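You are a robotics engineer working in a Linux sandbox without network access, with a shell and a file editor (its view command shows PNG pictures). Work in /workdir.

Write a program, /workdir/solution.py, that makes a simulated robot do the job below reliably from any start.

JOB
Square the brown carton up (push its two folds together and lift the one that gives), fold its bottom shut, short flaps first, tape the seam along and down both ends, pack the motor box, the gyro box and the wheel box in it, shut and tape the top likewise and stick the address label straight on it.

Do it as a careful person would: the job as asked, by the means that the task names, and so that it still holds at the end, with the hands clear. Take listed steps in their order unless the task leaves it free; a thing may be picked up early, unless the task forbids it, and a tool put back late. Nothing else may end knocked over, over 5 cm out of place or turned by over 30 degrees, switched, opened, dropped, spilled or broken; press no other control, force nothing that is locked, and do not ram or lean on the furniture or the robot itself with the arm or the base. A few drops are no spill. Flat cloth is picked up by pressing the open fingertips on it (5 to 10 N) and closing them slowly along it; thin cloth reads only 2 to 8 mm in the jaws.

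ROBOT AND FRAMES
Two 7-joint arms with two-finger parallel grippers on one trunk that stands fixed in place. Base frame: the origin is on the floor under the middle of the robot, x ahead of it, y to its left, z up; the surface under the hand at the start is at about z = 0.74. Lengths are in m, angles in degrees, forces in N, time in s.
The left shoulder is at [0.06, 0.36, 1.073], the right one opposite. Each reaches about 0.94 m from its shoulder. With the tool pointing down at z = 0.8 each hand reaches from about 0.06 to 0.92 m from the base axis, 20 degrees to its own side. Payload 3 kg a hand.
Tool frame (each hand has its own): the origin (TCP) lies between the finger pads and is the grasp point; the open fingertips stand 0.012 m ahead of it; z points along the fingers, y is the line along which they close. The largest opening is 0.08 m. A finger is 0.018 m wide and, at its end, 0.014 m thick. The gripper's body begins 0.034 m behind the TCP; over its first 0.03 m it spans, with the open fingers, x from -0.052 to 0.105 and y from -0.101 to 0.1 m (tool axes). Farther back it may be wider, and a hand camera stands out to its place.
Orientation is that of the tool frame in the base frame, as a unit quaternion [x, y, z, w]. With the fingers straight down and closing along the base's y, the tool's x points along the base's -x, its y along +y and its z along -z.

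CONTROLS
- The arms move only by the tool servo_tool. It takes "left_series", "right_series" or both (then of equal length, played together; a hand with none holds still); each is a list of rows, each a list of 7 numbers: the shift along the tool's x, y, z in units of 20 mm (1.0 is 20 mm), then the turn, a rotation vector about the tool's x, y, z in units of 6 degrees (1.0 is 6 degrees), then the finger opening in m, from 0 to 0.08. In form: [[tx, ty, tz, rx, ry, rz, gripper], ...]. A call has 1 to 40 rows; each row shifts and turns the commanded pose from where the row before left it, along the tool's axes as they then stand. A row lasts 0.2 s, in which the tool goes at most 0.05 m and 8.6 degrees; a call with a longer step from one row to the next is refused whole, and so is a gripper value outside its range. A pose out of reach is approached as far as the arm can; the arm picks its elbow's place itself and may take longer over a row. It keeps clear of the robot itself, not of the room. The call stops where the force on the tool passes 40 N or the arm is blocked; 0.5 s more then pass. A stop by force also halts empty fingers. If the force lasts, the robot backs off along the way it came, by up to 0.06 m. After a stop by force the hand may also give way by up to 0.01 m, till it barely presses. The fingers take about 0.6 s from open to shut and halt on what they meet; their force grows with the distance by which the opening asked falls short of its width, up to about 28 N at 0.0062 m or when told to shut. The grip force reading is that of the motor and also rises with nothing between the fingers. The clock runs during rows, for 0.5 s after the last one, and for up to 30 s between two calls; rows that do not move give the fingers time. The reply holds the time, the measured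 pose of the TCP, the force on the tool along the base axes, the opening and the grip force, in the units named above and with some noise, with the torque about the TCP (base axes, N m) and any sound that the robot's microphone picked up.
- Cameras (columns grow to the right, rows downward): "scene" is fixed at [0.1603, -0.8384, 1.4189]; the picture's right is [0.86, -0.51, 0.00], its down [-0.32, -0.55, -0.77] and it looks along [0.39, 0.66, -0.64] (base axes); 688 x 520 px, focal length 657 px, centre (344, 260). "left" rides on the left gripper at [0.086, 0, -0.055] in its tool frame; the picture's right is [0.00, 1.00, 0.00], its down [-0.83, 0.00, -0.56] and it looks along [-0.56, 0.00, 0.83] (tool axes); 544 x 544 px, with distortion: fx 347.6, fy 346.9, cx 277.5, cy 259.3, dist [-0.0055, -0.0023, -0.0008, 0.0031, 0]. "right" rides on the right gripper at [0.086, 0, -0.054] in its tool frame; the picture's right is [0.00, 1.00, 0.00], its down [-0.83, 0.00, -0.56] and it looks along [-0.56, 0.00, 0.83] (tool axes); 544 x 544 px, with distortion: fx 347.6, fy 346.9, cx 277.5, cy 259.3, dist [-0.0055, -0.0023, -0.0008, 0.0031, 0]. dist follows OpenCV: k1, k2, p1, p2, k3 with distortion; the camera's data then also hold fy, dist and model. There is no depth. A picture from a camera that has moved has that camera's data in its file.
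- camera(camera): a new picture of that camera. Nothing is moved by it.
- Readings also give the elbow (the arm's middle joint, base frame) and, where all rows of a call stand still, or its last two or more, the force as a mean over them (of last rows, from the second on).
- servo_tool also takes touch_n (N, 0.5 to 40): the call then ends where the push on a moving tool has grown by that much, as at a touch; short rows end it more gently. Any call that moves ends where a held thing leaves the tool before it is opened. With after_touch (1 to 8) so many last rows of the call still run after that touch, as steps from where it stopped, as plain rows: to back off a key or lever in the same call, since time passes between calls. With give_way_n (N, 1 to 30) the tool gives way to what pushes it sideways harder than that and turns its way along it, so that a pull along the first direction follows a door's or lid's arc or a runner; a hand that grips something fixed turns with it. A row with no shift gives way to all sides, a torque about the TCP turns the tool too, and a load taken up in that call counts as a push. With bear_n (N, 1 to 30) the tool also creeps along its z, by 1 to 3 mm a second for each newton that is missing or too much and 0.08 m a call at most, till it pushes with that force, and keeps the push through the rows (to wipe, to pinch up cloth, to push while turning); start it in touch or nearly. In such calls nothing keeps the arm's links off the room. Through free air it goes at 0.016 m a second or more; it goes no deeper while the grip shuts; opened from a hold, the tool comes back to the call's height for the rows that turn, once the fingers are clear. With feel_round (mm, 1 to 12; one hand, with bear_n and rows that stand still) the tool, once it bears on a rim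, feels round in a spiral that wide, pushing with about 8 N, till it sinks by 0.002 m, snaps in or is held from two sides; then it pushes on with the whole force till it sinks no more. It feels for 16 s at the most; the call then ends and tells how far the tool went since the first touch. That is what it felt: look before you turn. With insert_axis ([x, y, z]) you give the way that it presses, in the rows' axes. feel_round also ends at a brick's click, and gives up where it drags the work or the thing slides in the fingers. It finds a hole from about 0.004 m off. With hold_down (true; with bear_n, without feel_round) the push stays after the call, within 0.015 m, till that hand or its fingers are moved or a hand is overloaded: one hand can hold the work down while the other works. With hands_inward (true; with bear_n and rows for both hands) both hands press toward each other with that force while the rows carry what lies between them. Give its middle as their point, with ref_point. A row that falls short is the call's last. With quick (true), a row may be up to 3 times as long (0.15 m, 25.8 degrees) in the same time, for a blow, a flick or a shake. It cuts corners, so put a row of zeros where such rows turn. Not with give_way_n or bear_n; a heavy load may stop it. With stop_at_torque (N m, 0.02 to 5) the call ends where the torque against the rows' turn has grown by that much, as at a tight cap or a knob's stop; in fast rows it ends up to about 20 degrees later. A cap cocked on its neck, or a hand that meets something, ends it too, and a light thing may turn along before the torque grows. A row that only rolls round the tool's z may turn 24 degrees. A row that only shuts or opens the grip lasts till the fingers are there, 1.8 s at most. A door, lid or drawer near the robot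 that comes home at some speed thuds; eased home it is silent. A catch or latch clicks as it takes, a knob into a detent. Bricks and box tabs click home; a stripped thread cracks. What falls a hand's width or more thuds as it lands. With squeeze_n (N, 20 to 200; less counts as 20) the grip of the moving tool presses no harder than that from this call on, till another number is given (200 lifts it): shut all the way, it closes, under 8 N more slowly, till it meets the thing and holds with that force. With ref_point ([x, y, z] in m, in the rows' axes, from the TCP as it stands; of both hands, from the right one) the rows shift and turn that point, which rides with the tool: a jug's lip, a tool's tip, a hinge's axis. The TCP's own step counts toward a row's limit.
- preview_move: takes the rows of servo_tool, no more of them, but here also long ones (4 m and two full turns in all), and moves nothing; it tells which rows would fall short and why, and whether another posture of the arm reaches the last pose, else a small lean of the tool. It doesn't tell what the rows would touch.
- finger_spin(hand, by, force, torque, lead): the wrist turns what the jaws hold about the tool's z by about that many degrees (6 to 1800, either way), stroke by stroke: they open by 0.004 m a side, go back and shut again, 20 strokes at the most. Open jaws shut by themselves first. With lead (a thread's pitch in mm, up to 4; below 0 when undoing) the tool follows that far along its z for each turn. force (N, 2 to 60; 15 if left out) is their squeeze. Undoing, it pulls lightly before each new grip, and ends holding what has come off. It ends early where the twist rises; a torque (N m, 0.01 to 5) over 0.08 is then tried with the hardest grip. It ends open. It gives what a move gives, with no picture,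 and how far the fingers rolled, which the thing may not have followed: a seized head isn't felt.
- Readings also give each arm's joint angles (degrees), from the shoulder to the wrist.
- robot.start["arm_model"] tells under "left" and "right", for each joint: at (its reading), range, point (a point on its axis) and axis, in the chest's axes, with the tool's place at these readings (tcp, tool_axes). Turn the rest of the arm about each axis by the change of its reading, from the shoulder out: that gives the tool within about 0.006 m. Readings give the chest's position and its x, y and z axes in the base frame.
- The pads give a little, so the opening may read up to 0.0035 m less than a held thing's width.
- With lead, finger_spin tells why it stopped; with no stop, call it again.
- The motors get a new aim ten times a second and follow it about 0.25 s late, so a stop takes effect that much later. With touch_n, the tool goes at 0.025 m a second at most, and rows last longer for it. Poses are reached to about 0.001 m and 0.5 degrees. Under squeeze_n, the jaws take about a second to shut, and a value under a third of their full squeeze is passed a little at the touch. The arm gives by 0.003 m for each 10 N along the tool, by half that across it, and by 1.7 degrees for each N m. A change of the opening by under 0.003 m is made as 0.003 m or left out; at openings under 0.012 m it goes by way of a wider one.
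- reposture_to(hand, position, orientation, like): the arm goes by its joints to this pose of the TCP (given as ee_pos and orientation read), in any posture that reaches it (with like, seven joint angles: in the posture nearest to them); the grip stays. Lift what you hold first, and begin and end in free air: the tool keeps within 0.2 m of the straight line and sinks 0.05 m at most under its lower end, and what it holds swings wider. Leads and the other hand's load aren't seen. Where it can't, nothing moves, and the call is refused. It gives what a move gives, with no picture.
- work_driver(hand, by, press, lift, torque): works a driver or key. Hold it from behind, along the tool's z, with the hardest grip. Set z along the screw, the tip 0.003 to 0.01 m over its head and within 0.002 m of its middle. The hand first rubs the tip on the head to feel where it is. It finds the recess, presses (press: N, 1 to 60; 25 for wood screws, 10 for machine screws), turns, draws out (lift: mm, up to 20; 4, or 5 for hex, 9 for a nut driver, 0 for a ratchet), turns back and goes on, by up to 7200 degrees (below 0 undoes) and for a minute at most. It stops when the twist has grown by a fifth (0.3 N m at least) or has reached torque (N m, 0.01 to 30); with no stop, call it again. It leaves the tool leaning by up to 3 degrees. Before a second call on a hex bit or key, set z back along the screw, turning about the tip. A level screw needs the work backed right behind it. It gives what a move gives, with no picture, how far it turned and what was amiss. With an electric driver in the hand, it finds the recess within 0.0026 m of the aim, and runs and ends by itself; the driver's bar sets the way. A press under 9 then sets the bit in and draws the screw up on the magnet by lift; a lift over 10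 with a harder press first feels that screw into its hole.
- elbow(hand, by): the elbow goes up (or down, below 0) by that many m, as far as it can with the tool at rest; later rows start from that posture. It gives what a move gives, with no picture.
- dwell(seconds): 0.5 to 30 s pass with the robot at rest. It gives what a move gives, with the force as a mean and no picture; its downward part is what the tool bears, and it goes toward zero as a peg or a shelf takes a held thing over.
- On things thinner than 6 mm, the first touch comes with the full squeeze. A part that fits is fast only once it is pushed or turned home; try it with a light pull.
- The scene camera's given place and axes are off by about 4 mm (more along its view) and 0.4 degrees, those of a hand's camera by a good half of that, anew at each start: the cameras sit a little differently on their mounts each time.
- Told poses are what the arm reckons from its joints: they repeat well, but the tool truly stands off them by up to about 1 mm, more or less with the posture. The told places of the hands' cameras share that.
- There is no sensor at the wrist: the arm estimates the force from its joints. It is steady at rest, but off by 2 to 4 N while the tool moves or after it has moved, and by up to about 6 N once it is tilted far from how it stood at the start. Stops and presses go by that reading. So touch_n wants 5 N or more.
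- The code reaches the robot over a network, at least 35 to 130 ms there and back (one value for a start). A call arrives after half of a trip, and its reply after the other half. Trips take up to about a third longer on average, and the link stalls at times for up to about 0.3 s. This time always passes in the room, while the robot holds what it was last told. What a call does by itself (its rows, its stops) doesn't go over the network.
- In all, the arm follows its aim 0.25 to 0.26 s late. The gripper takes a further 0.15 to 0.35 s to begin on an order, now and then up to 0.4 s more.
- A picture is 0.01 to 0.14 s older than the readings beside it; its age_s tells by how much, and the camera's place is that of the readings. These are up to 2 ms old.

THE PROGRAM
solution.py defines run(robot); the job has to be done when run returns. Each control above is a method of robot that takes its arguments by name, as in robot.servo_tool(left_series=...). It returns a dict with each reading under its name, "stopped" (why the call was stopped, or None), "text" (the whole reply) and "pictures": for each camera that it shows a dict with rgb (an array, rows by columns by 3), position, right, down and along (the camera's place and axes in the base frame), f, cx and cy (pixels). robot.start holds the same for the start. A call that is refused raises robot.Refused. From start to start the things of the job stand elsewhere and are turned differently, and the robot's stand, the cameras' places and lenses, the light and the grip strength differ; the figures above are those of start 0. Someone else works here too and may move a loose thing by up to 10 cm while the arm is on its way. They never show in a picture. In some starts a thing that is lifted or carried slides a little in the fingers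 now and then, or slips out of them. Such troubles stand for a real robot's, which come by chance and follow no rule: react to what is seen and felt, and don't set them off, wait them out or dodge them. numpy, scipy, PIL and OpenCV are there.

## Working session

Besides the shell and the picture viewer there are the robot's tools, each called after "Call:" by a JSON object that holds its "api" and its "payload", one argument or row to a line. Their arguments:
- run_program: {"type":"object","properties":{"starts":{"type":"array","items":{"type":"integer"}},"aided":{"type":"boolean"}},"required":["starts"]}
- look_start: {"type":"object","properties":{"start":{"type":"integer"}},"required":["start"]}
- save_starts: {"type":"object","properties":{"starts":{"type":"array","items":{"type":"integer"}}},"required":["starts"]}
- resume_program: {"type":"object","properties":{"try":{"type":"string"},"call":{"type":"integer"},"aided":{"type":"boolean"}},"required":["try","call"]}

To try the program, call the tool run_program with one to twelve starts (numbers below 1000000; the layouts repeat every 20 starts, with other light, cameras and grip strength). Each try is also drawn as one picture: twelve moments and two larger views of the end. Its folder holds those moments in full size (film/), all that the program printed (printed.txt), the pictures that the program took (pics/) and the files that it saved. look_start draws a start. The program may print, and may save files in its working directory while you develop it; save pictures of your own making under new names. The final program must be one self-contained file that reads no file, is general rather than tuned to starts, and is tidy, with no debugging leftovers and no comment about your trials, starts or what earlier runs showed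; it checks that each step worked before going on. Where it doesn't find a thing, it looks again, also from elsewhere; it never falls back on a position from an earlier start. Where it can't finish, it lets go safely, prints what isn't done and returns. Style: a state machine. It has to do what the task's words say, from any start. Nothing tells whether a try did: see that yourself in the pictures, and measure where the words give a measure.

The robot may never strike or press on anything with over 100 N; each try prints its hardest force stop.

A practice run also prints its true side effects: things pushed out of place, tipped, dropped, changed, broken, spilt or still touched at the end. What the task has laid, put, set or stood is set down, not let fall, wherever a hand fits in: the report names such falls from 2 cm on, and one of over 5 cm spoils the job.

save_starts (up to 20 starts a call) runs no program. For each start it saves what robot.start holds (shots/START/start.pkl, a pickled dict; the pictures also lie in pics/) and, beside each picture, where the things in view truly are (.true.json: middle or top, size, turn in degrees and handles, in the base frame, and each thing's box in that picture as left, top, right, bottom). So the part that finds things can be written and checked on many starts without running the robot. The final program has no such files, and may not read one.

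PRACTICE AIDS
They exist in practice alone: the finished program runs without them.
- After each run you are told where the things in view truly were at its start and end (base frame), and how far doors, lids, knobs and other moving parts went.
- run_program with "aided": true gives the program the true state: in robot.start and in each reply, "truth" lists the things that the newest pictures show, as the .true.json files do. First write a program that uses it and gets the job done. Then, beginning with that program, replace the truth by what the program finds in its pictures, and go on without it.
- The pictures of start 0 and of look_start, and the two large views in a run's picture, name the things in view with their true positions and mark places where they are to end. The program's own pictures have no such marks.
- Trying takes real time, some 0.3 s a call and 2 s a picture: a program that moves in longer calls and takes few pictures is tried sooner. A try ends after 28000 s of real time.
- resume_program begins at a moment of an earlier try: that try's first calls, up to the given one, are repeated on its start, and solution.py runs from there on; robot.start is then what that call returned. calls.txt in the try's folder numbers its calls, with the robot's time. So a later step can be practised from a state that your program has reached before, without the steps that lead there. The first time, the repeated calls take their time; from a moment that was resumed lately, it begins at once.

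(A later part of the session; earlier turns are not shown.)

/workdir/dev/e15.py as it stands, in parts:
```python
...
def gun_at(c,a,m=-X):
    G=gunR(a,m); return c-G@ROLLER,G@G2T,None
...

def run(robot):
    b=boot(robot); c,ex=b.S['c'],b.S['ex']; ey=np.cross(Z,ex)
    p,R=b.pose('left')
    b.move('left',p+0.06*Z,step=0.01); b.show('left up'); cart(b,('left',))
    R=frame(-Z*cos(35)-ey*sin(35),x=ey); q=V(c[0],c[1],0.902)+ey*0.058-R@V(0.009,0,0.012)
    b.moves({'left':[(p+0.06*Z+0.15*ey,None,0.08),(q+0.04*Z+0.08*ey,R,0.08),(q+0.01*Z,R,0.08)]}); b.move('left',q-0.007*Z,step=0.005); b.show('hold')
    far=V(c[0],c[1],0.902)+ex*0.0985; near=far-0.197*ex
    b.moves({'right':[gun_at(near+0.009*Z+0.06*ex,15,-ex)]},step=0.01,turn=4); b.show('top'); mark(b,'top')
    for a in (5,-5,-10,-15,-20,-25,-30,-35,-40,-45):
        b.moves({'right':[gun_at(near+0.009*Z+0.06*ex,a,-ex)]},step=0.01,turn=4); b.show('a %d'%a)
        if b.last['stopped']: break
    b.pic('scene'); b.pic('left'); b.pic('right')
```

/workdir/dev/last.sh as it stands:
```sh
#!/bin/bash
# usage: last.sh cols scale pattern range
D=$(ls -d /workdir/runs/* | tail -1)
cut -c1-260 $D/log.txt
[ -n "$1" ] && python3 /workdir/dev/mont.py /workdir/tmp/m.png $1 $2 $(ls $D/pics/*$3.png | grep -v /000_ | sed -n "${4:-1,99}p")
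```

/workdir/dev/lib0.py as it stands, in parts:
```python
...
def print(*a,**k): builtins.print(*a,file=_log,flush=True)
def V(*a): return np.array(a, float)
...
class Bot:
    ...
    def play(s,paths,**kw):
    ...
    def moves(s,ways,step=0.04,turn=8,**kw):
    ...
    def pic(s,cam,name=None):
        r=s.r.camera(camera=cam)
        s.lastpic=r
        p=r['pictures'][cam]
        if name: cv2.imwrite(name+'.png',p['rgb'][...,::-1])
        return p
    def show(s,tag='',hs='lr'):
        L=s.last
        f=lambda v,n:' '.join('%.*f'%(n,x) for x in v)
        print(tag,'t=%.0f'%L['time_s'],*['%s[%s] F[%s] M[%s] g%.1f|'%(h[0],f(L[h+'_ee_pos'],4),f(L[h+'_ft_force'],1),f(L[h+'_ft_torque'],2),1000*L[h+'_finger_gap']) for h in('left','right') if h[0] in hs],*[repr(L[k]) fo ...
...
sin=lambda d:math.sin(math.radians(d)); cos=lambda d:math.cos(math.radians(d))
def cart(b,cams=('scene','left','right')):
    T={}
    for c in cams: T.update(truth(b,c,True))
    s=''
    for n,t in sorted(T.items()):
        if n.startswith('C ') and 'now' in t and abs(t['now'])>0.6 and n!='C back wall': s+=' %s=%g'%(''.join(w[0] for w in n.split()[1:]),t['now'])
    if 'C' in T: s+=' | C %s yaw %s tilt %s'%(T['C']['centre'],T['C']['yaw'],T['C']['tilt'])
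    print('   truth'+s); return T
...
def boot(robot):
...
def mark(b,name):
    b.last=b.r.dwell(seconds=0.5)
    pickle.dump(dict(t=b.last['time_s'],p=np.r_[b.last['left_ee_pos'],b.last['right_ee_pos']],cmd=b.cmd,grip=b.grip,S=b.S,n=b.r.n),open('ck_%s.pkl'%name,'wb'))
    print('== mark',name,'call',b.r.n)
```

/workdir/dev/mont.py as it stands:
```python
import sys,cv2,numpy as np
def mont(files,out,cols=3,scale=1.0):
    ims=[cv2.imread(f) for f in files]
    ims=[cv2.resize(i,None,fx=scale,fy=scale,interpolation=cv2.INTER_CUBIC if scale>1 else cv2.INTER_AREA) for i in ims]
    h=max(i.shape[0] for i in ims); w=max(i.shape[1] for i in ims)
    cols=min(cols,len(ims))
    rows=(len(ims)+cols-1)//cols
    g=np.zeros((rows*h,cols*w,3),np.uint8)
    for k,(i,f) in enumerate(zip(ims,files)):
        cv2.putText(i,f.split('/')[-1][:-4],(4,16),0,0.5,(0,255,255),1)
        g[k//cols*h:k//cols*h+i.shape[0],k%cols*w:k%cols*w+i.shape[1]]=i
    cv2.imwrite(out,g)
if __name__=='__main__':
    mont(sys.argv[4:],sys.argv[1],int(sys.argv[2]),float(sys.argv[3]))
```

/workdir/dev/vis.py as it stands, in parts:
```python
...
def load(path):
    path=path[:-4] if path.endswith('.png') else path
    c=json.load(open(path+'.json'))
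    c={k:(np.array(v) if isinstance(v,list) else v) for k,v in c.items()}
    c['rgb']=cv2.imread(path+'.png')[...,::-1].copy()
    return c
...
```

View /workdir/start0/pics/000_scene.png

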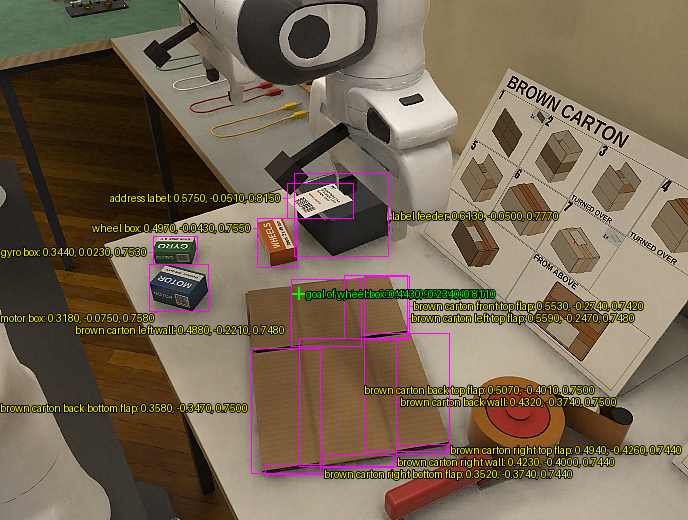

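```bash
cd /workdir; python3 - <<'E'
s=open('dev/e15.py').read()
s=s[:s.index('def run(robot):')]
open('dev/base1.py','w').write(s)
E
cat > dev/e16.py <<'E'
def roll(b,pts,m,step=0.008,turn=3):
    out=[]
    for (c0,a0),(c1,a1) in zip(pts,pts[1:]):
        n=max(1,math.ceil(max(np.linalg.norm(c1-c0)/step,abs(a1-a0)/turn)))
        out+=[gun_at(c0+(c1-c0)*k/n,a0+(a1-a0)*k/n,m)[:2]+(0,) for k in range(1,n+1)]
    return b.play({'right':out})
def run(robot):
    b=boot(robot); c,ex=b.S['c'],b.S['ex']; ey=np.cross(Z,ex)
    far=V(c[0],c[1],0.902)+ex*0.0985; near=far-0.197*ex
    roll(b,[(near+0.009*Z+0.06*ex,15),(near+0.009*Z+0.03*ex,-20),(near+0.009*Z,-42)],-ex); b.show('end'); print(b.last['right_joint angles'])
    roll(b,[(near+0.009*(-ex*sin(t)+Z*cos(t)),-42-t/18) for t in range(0,91,15)],-ex); b.show('corner')
    roll(b,[(near-0.009*ex,-47),(near-0.008*ex-0.025*Z,-47)],-ex,0.005); b.show('down')
    roll(b,[(near-0.008*ex-0.025*Z,-47),(near-0.008*ex-0.06*Z,-47)],-ex,0.005); b.show('down')
    print(b.last['right_joint angles']); cart(b); mark(b,'down')
    p=near-0.008*ex-0.06*Z; last=-47
    for a in (-42,-37,-32,-27,-22,-17):
        roll(b,[(p,last),(p,a)],-ex,turn=2); last=a; b.show('tilt %d'%a)
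    b.pic('scene'); b.pic('right')
    for k in range(1,5):
        b.moves({'right':[gun_at(p-0.01*k*ex,a,-ex)]},step=0.005); b.show('away')
    cart(b)
E
cat dev/lib0.py dev/base1.py dev/e16.py > solution.py; python3 -c "
import pickle;m=pickle.load(open('shots/0/start.pkl','rb'))['arm_model']
for h in m: print(h,m[h]['range'] if isinstance(m[h],dict) else m[h])"
```

```text
left [[-164.0, 164.0], [-99.0, 99.0], [-164.0, 164.0], [6.0, 174.0], [-164.0, 164.0], [-33.0, 179.0], [-209.0, 119.0]]
right [[-164.0, 164.0], [-99.0, 99.0], [-164.0, 164.0], [6.0, 174.0], [-164.0, 164.0], [-33.0, 179.0], [-209.0, 119.0]]
```

Call:
{"api": "resume_program", "payload": {
  "try": "022_start6",
  "call": 155,
  "aided": true
}}

```text
start 6: the program ran to its end; ended at 205 s after 23 calls; force stops 0; side effects: parcel back bottom is still touched; parcel gun is still touched; picture: runs/023_start6/film.png
truly, at the start (base frame, m): brown carton middle [0.498, -0.112, 0.742], turned -95.0 degrees; motor box middle [0.377, 0.095, 0.758], turned -157.0 degrees; brown carton inside top [0.46, -0.108, 0.811], turned -95.0 degrees; gyro box middle [0.496, 0.084, 0.753], turned 31.0 degrees; wheel box middle [0.512, 0.195, 0.755], turned -133.0 degrees; address label middle [0.63, 0.109, 0.815], turned -59.0 degrees; label feeder middle [0.663, 0.128, 0.777], turned -59.0 degrees; brown carton back wall middle [0.486, -0.246, 0.75], turned to 178.0 degrees (shut 90.0, open 0.0); brown carton right wall middle [0.483, -0.274, 0.744], turned to 2.0 degrees (shut 90.0, open 0.0); brown carton back bottom flap middle [0.407, -0.238, 0.75], turned to 0.0 degrees (shut 90.0, open 0.0); brown carton right bottom flap middle [0.408, -0.266, 0.744], turned to -0.0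 degrees (shut 90.0, open 0.0); brown carton back top flap middle [0.564, -0.253, 0.75], turned to 0.0 degrees (shut 90.0, open 0.0); brown carton right top flap middle [0.558, -0.28, 0.744], turned to -0.0 degrees (shut 90.0, open 0.0); brown carton front bottom flap middle [0.42, -0.104, 0.742], turned to 0.0 degrees (shut 90.0, open 0.0); brown carton left wall middle [0.501, -0.084, 0.748], turned to 2.0 degrees (shut 90.0, open 0.0); brown carton front top flap middle [0.577, -0.119, 0.742], turned to 0.0 degrees (shut 90.0, open 0.0)
truly, at the end (base frame, m): brown carton middle [0.548, -0.228, 0.853], turned 9.0 degrees; motor box middle [0.377, 0.095, 0.758], turned -157.0 degrees; brown carton inside top [0.538, -0.159, 0.892], turned 9.0 degrees; brown carton back bottom flap middle [0.535, -0.124, 0.897], turned to 90.2 degrees (shut 90.0, open 0.0); brown carton back wall middle [0.529, -0.09, 0.853], turned to 91.0 degrees (shut 90.0, open 0.0); red tape gun middle [0.398, -0.167, 1.003], turned 4.0 degrees; brown carton front bottom flap middle [0.543, -0.194, 0.897], turned to 90.3 degrees (shut 90.0, open 0.0); brown carton right bottom flap middle [0.601, -0.149, 0.888], turned to 99.1 degrees (shut 90.0, open 0.0); brown carton left wall middle [0.443, -0.174, 0.853], turned to 89.0 degrees (shut 90.0, open 0.0); brown carton right wall middle [0.635, -0.144, 0.853], turned to 89.0 degrees (shut 90.0, open 0.0); brown carton back top flap middle [0.529, -0.09, 0.774], turned to -0.8 degrees (shut 90.0, open 0.0); brown carton front top flap middle [0.548, -0.227, 0.774], turned to 1.1 degrees (shut 90.0, open 0.0); label feeder middle [0.663, 0.134, 0.777], turned -61.0 degrees; carton leaflet middle [0.874, -0.14, 0.873], turned -90.0 degrees
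truly, parts that move: brown carton back wall turns from 90 (shut) to 0 (open) degrees: 178 at the start, 91 to 178 on the way, 91 at the end; brown carton right wall turns from 90 (shut) to 0 (open) degrees: 2 at the start, 2 to 89 on the way, 89 at the end; brown carton back bottom flap turns from 90 (shut) to 0 (open) degrees: 0 at the start, 0 to 90.2 on the way, 90.2 at the end; brown carton right bottom flap turns from 90 (shut) to 0 (open) degrees: -0 at the start, -0 to 99.2 on the way, 99.1 at the end; brown carton back top flap turns from 90 (shut) to 0 (open) degrees: 0 at the start, -0.8 to 0 on the way, -0.8 at the end; brown carton right top flap turns from 90 (shut) to 0 (open) degrees: -0 at the start, -0 to -0 on the way, -0 at the end; brown carton front bottom flap turns from 90 (shut) to 0 (open) degrees: 0 at the start, 0 to 90.4 on the way, 90.3 at the end; brown carton left wall turns from 90 (shut) to 0 (open) degrees: 2 at the start, 2 to 89 on the way, 89 at the end
```

```bash
cd /workdir; dev/last.sh 3 0.75 ""
```

```text
resumed /workdir/runs/022_start6/ck_top.pkl
end t=187 l[0.5221 -0.1136 0.9141] F[-1.6 0.4 6.9] M[-0.17 0.02 0.14] g79.6| r[0.3175 -0.1673 1.0777] F[-4.2 -0.5 -0.4] M[0.76 0.43 -0.46] g21.8| 'rip, rip'
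[-18.8, -36.3, 14.5, 174.0, 90.3, 101.0, -0.7]
   OFF right [0.0224 0.0011 0.0193] ['right hand out of reach, approached as far as the arm can: row 1 (row 1: joint 4 at its end (1 is at the shoulder); short by 0.006 m and 1.0 degrees)']
corner t=188 l[0.5222 -0.1131 0.9141] F[-1.9 0.8 6.9] M[-0.13 -0.02 0.14] g79.6| r[0.3175 -0.1674 1.0777] F[-4.6 0.0 -0.4] M[0.71 0.25 -0.55] g21.8|
   OFF right [0.0217 0.0007 0.018 ] []
down t=190 l[0.5234 -0.1125 0.9143] F[0.3 2.0 7.6] M[-0.02 -0.04 0.06] g79.6| r[0.3178 -0.1678 1.0514] F[-0.8 -1.5 -6.6] M[0.47 0.70 -0.58] g21.8|
   OFF right [0.0181 0.0009 0.0177] []
down t=192 l[0.5237 -0.1122 0.9143] F[1.9 0.8 6.0] M[-0.10 -0.01 0.18] g79.6| r[0.3142 -0.1676 1.0161] F[-2.1 -1.5 -5.3] M[0.32 0.75 -0.43] g21.8| 'snap, rip, snap'
[-19.3, -21.4, 15.9, 173.3, 88.5, 97.2, -14.8]
   truth bbf=90.2 fbf=90.4 ftf=0.8 lbf=90.2 lw=89 rbf=99.1 rw=89 | C [0.549, -0.228, 0.853] yaw 9.0 tilt 90
== mark down call 163
   OFF right [0.0192 0.001  0.0171] []
tilt -42 t=194 l[0.5236 -0.1123 0.9143] F[1.5 0.7 6.0] M[-0.12 0.05 0.20] g79.6| r[0.3294 -0.1675 1.0254] F[-1.7 -2.1 -7.1] M[0.41 0.55 -0.77] g21.8|
   OFF right [0.0198 0.001  0.0154] []
tilt -37 t=196 l[0.5235 -0.1124 0.9143] F[0.6 1.7 7.7] M[-0.10 0.05 0.24] g79.6| r[0.3449 -0.1675 1.0322] F[-2.3 -0.5 -7.2] M[0.47 0.63 -0.48] g21.8|
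   OFF right [0.0202 0.0012 0.0147] []
tilt -32 t=197 l[0.5233 -0.1124 0.9143] F[-0.7 1.8 8.6] M[-0.12 0.04 0.37] g79.6| r[0.3609 -0.1673 1.0387] F[-2.3 -0.1 -7.3] M[0.47 0.51 -0.74] g21.8|
   OFF right [0.0189 0.0007 0.0136] []
tilt -27 t=198 l[0.5233 -0.1124 0.9143] F[1.3 0.7 6.1] M[-0.11 0.04 0.26] g79.6| r[0.3757 -0.1678 1.0434] F[-7.7 -0.6 -3.5] M[0.39 0.89 -0.72] g21.8|
   OFF right [0.018  0.0011 0.0139] []
tilt -22 t=199 l[0.5233 -0.1124 0.9142] F[1.9 0.3 5.7] M[-0.12 0.05 0.25] g79.6| r[0.3914 -0.1674 1.0481] F[-11.3 -1.4 5.7] M[0.47 1.34 -0.59] g22.2|
   OFF right [0.0185 0.0011 0.0144] []
tilt -17 t=200 l[0.5232 -0.1123 0.9142] F[1.8 0.7 6.0] M[-0.11 0.03 0.22] g79.6| r[0.4088 -0.1674 1.0516] F[-12.7 -2.2 11.7] M[0.45 1.42 -0.56] g22.6|
   OFF right [0.0206 0.001  0.0115] []
away t=202 l[0.5233 -0.1124 0.9142] F[1.6 0.5 5.8] M[-0.11 0.04 0.24] g79.6| r[0.4009 -0.1675 1.0487] F[-3.3 -1.4 -2.5] M[0.43 0.74 -0.26] g22.2|
   OFF right [0.0209 0.001  0.0121] []
away t=203 l[0.5233 -0.1124 0.9142] F[0.9 1.0 6.6] M[-0.10 0.04 0.22] g79.6| r[0.3912 -0.1675 1.0493] F[-1.4 -0.9 -5.9] M[0.61 0.62 -0.46] g21.8|
   OFF right [0.0201 0.0011 0.0132] []
away t=204 l[0.5233 -0.1124 0.9143] F[1.2 0.2 6.0] M[-0.13 0.04 0.19] g79.6| r[0.3804 -0.1674 1.0504] F[-1.0 -0.8 -6.3] M[0.70 0.51 -0.49] g21.8|
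   OFF right [0.0203 0.0008 0.0142] []
away t=205 l[0.5232 -0.1125 0.9143] F[1.4 1.0 6.2] M[-0.11 0.06 0.24] g79.6| r[0.3706 -0.1677 1.0514] F[-0.8 -1.1 -6.1] M[0.63 0.53 -0.49] g21.8|
   truth bbf=90.2 btf=-0.8 fbf=90.3 ftf=1.1 lw=89 rbf=99.1 rw=89 | C [0.548, -0.228, 0.853] yaw 9.0 tilt 90
```

View /workdir/runs/023_start6/film.png

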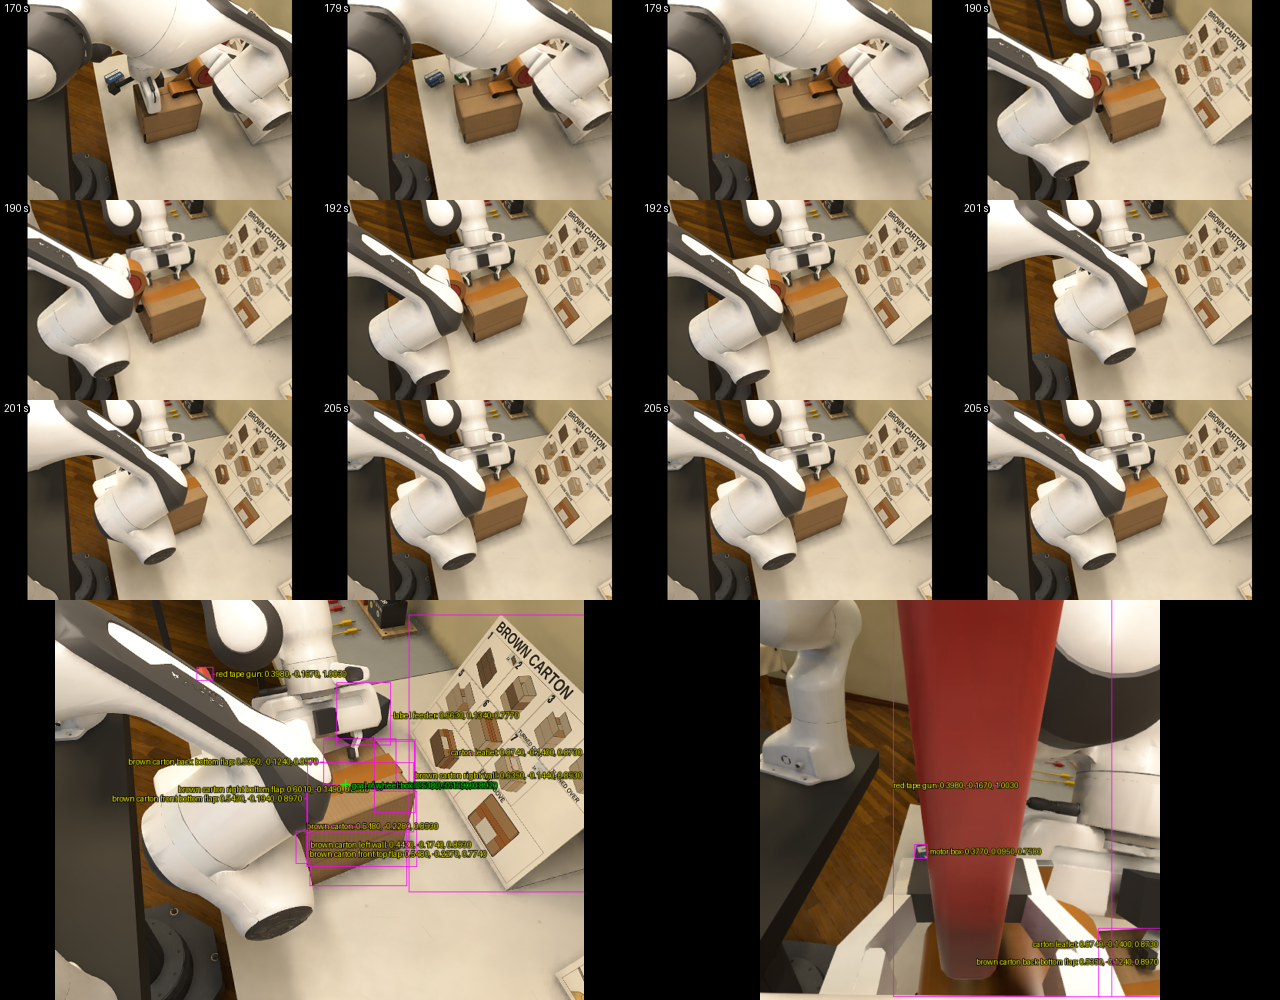

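View /workdir/tmp/m.png

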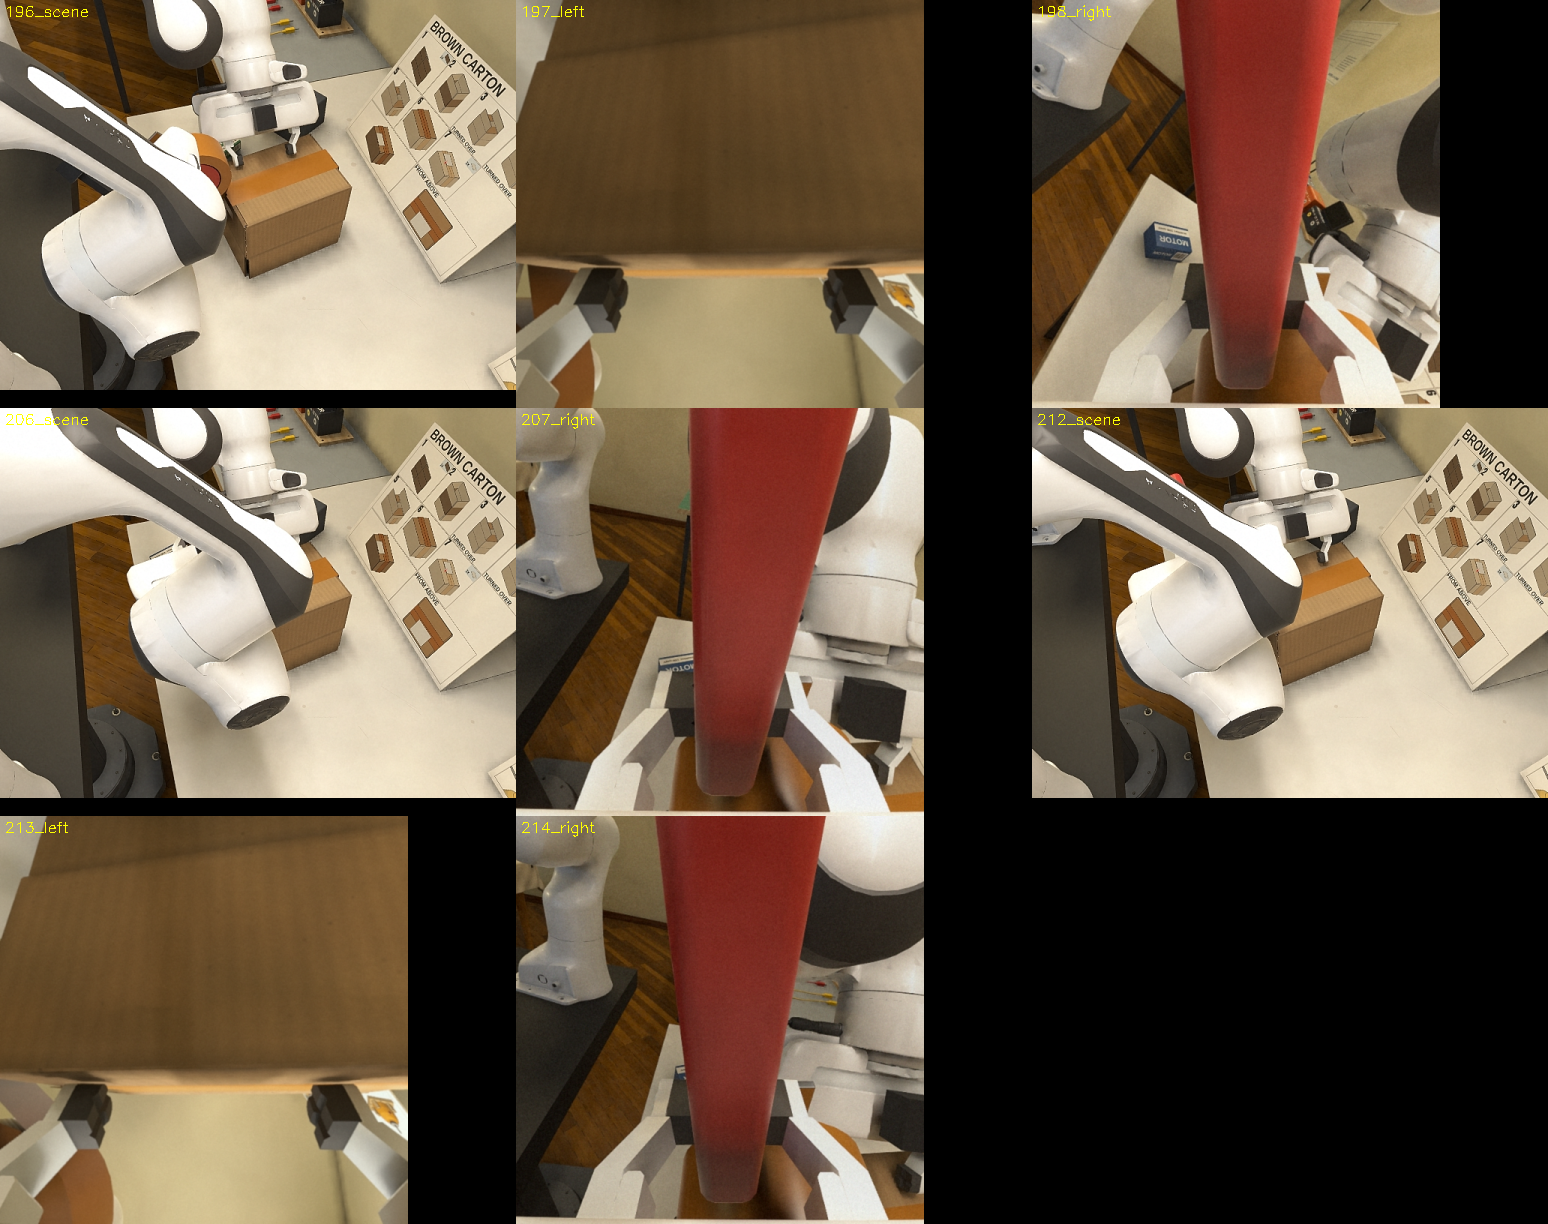

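```bash
cd /workdir; cat dev/maps.py; python3 - <<'E'
import json,glob,numpy as np
for s in range(20):
    T={}
    for f in glob.glob(f'shots/{s}/pics/*.true.json'):
        d=json.load(open(f)); d=d if isinstance(d,list) else d.get('things',d)
        for t in d: T[t['name']]=t
    if s==0: print(T.keys()); print(T['carton leaflet'] if 'carton leaflet' in T else None)
    g=lambda n:('%5.2f %5.2f %4d'%(*T[n]['centre'][:2],T[n].get('yaw',0)) if n in T else ' '*16)
    print('%2d'%s,'|'.join(g(n) for n in('carton leaflet','brown carton','label feeder','red tape gun','motor box','gyro box','wheel box')))
E
```

```text
import sys,pickle; sys.path.insert(0,'dev')
from vis import *
ims=[]
for s in range(20):
    d=pickle.load(open(f'shots/{s}/start.pkl','rb'))
    res=0.0025
    im=ortho(d['pictures']['scene'],(1.0,0.4,0.74),(0,-1,0),(-1,0,0),440,340,res)
    for y in np.arange(-0.6,0.41,0.2):
        u=int((0.4-y)/res); cv2.line(im,(u,0),(u,340),(0,200,255) if abs(y)>0.01 else (255,0,0),1)
    for x in np.arange(0.2,1.0,0.2):
        v=int((1-x)/res); cv2.line(im,(0,v),(440,v),(0,200,255),1); cv2.putText(im,'%.1f'%x,(0,v),0,0.4,(255,255,0),1)
    cv2.putText(im,str(s),(10,30),0,1,(255,255,0),2)
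    ims.append(im)
save('tmp/m.png',np.vstack([np.hstack(ims[k*5:k*5+5]) for k in range(4)]))
dict_keys(['brown carton', 'motor box', 'brown carton inside', 'gyro box', 'wheel box', 'address label', 'label feeder', 'brown carton back wall', 'brown carton back top flap', 'brown carton right wall', 'brown carton right top flap', 'brown carton back bottom flap', 'brown carton right bottom flap', 'brown carton front top flap', 'brown carton left wall', 'brown carton left top flap'])
None
 0                 | 0.48 -0.25 -110| 0.61 -0.05  -88|                | 0.32 -0.07  129| 0.34  0.02  149| 0.50 -0.04   80
 1                 | 0.47 -0.27   -1| 0.63 -0.07  -91| 0.54 -0.55   10| 0.33 -0.06    0| 0.29  0.06 -123| 0.47 -0.01 -122
 2                 | 0.54 -0.10  -80|                | 0.57 -0.39   18| 0.45  0.09   33| 0.46  0.21   88| 0.64  0.14  132
 3                 | 0.41 -0.20 -111| 0.59 -0.02 -116| 0.44 -0.50   -7| 0.35 -0.01    5| 0.35  0.10  -38| 0.46  0.07   69
 4                 | 0.57 -0.23    3| 0.78  0.01 -113| 0.67 -0.45   16| 0.53  0.11  100| 0.77  0.15   80| 0.55 -0.04  -82
 5  0.92 -0.16  -90| 0.52 -0.07  -90| 0.69  0.13  -90| 0.55 -0.43    2| 0.42  0.07   76| 0.39  0.20   51| 0.55  0.21 -134
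 6                 | 0.50 -0.11  -95| 0.66  0.13  -59|                | 0.38  0.10 -157| 0.50  0.08   31| 0.51  0.20 -133
 7                 |                | 0.65  0.17  -90| 0.51 -0.44    9| 0.40  0.09 -112| 0.40  0.19  -49| 0.52  0.19    9
 8                 | 0.57 -0.17  -94| 0.72  0.06  -82|                | 0.57 -0.02 -176| 0.45  0.09  -58| 0.55  0.07  148
 9  0.81 -0.07  -90| 0.39 -0.06  -82| 0.61  0.17 -115| 0.54 -0.34    1| 0.33  0.18  -30| 0.38  0.26  171| 0.46  0.13   27
10  0.78 -0.23  -90| 0.54 -0.15 -100| 0.61  0.08  -78| 0.49 -0.45   12| 0.33 -0.04    9| 0.33  0.06  173| 0.42  0.14  -86
11                 |                | 0.58  0.08  -90| 0.45 -0.48    2| 0.58 -0.06 -111| 0.32  0.13  126| 0.47  0.16  139
12  0.88 -0.26  -91|                | 0.66  0.04  -94| 0.55 -0.48   -9| 0.37  0.03  130| 0.38  0.15  137| 0.48  0.04 -137
13                 | 0.52 -0.19 -117| 0.62  0.04 -103|                | 0.32 -0.08 -124| 0.31  0.07   11| 0.47  0.07  -70
14  0.79 -0.15  -86| 0.45 -0.05 -111| 0.59  0.21  -53| 0.47 -0.36   -7| 0.43  0.25 -165| 0.34  0.24   61| 0.36  0.14  167
15  0.79 -0.20  -81|                | 0.60  0.13  -72| 0.45 -0.43   -7| 0.34  0.06   18| 0.36  0.18   96| 0.46  0.17 -121
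16                 | 0.47 -0.19   -1| 0.65  0.09 -107| 0.53 -0.42   -6| 0.39  0.09  152| 0.47  0.18  -90| 0.51  0.01   76
17                 | 0.57 -0.14  -89| 0.73  0.04 -107| 0.55 -0.43  -11| 0.39 -0.06  -91| 0.47  0.01   58| 0.56  0.10   12
18                 | 0.50 -0.19 -116| 0.67  0.01  -68| 0.56 -0.51   -2| 0.34  0.01  -91| 0.35 -0.08   95| 0.43  0.06  -95
19                 | 0.49 -0.16  -22| 0.59  0.04 -109| 0.55 -0.42   18| 0.37  0.04   42| 0.39  0.21   41| 0.51  0.18 -134
```

```bash
cd /workdir; python3 dev/maps.py
```

```text
(no output)
```

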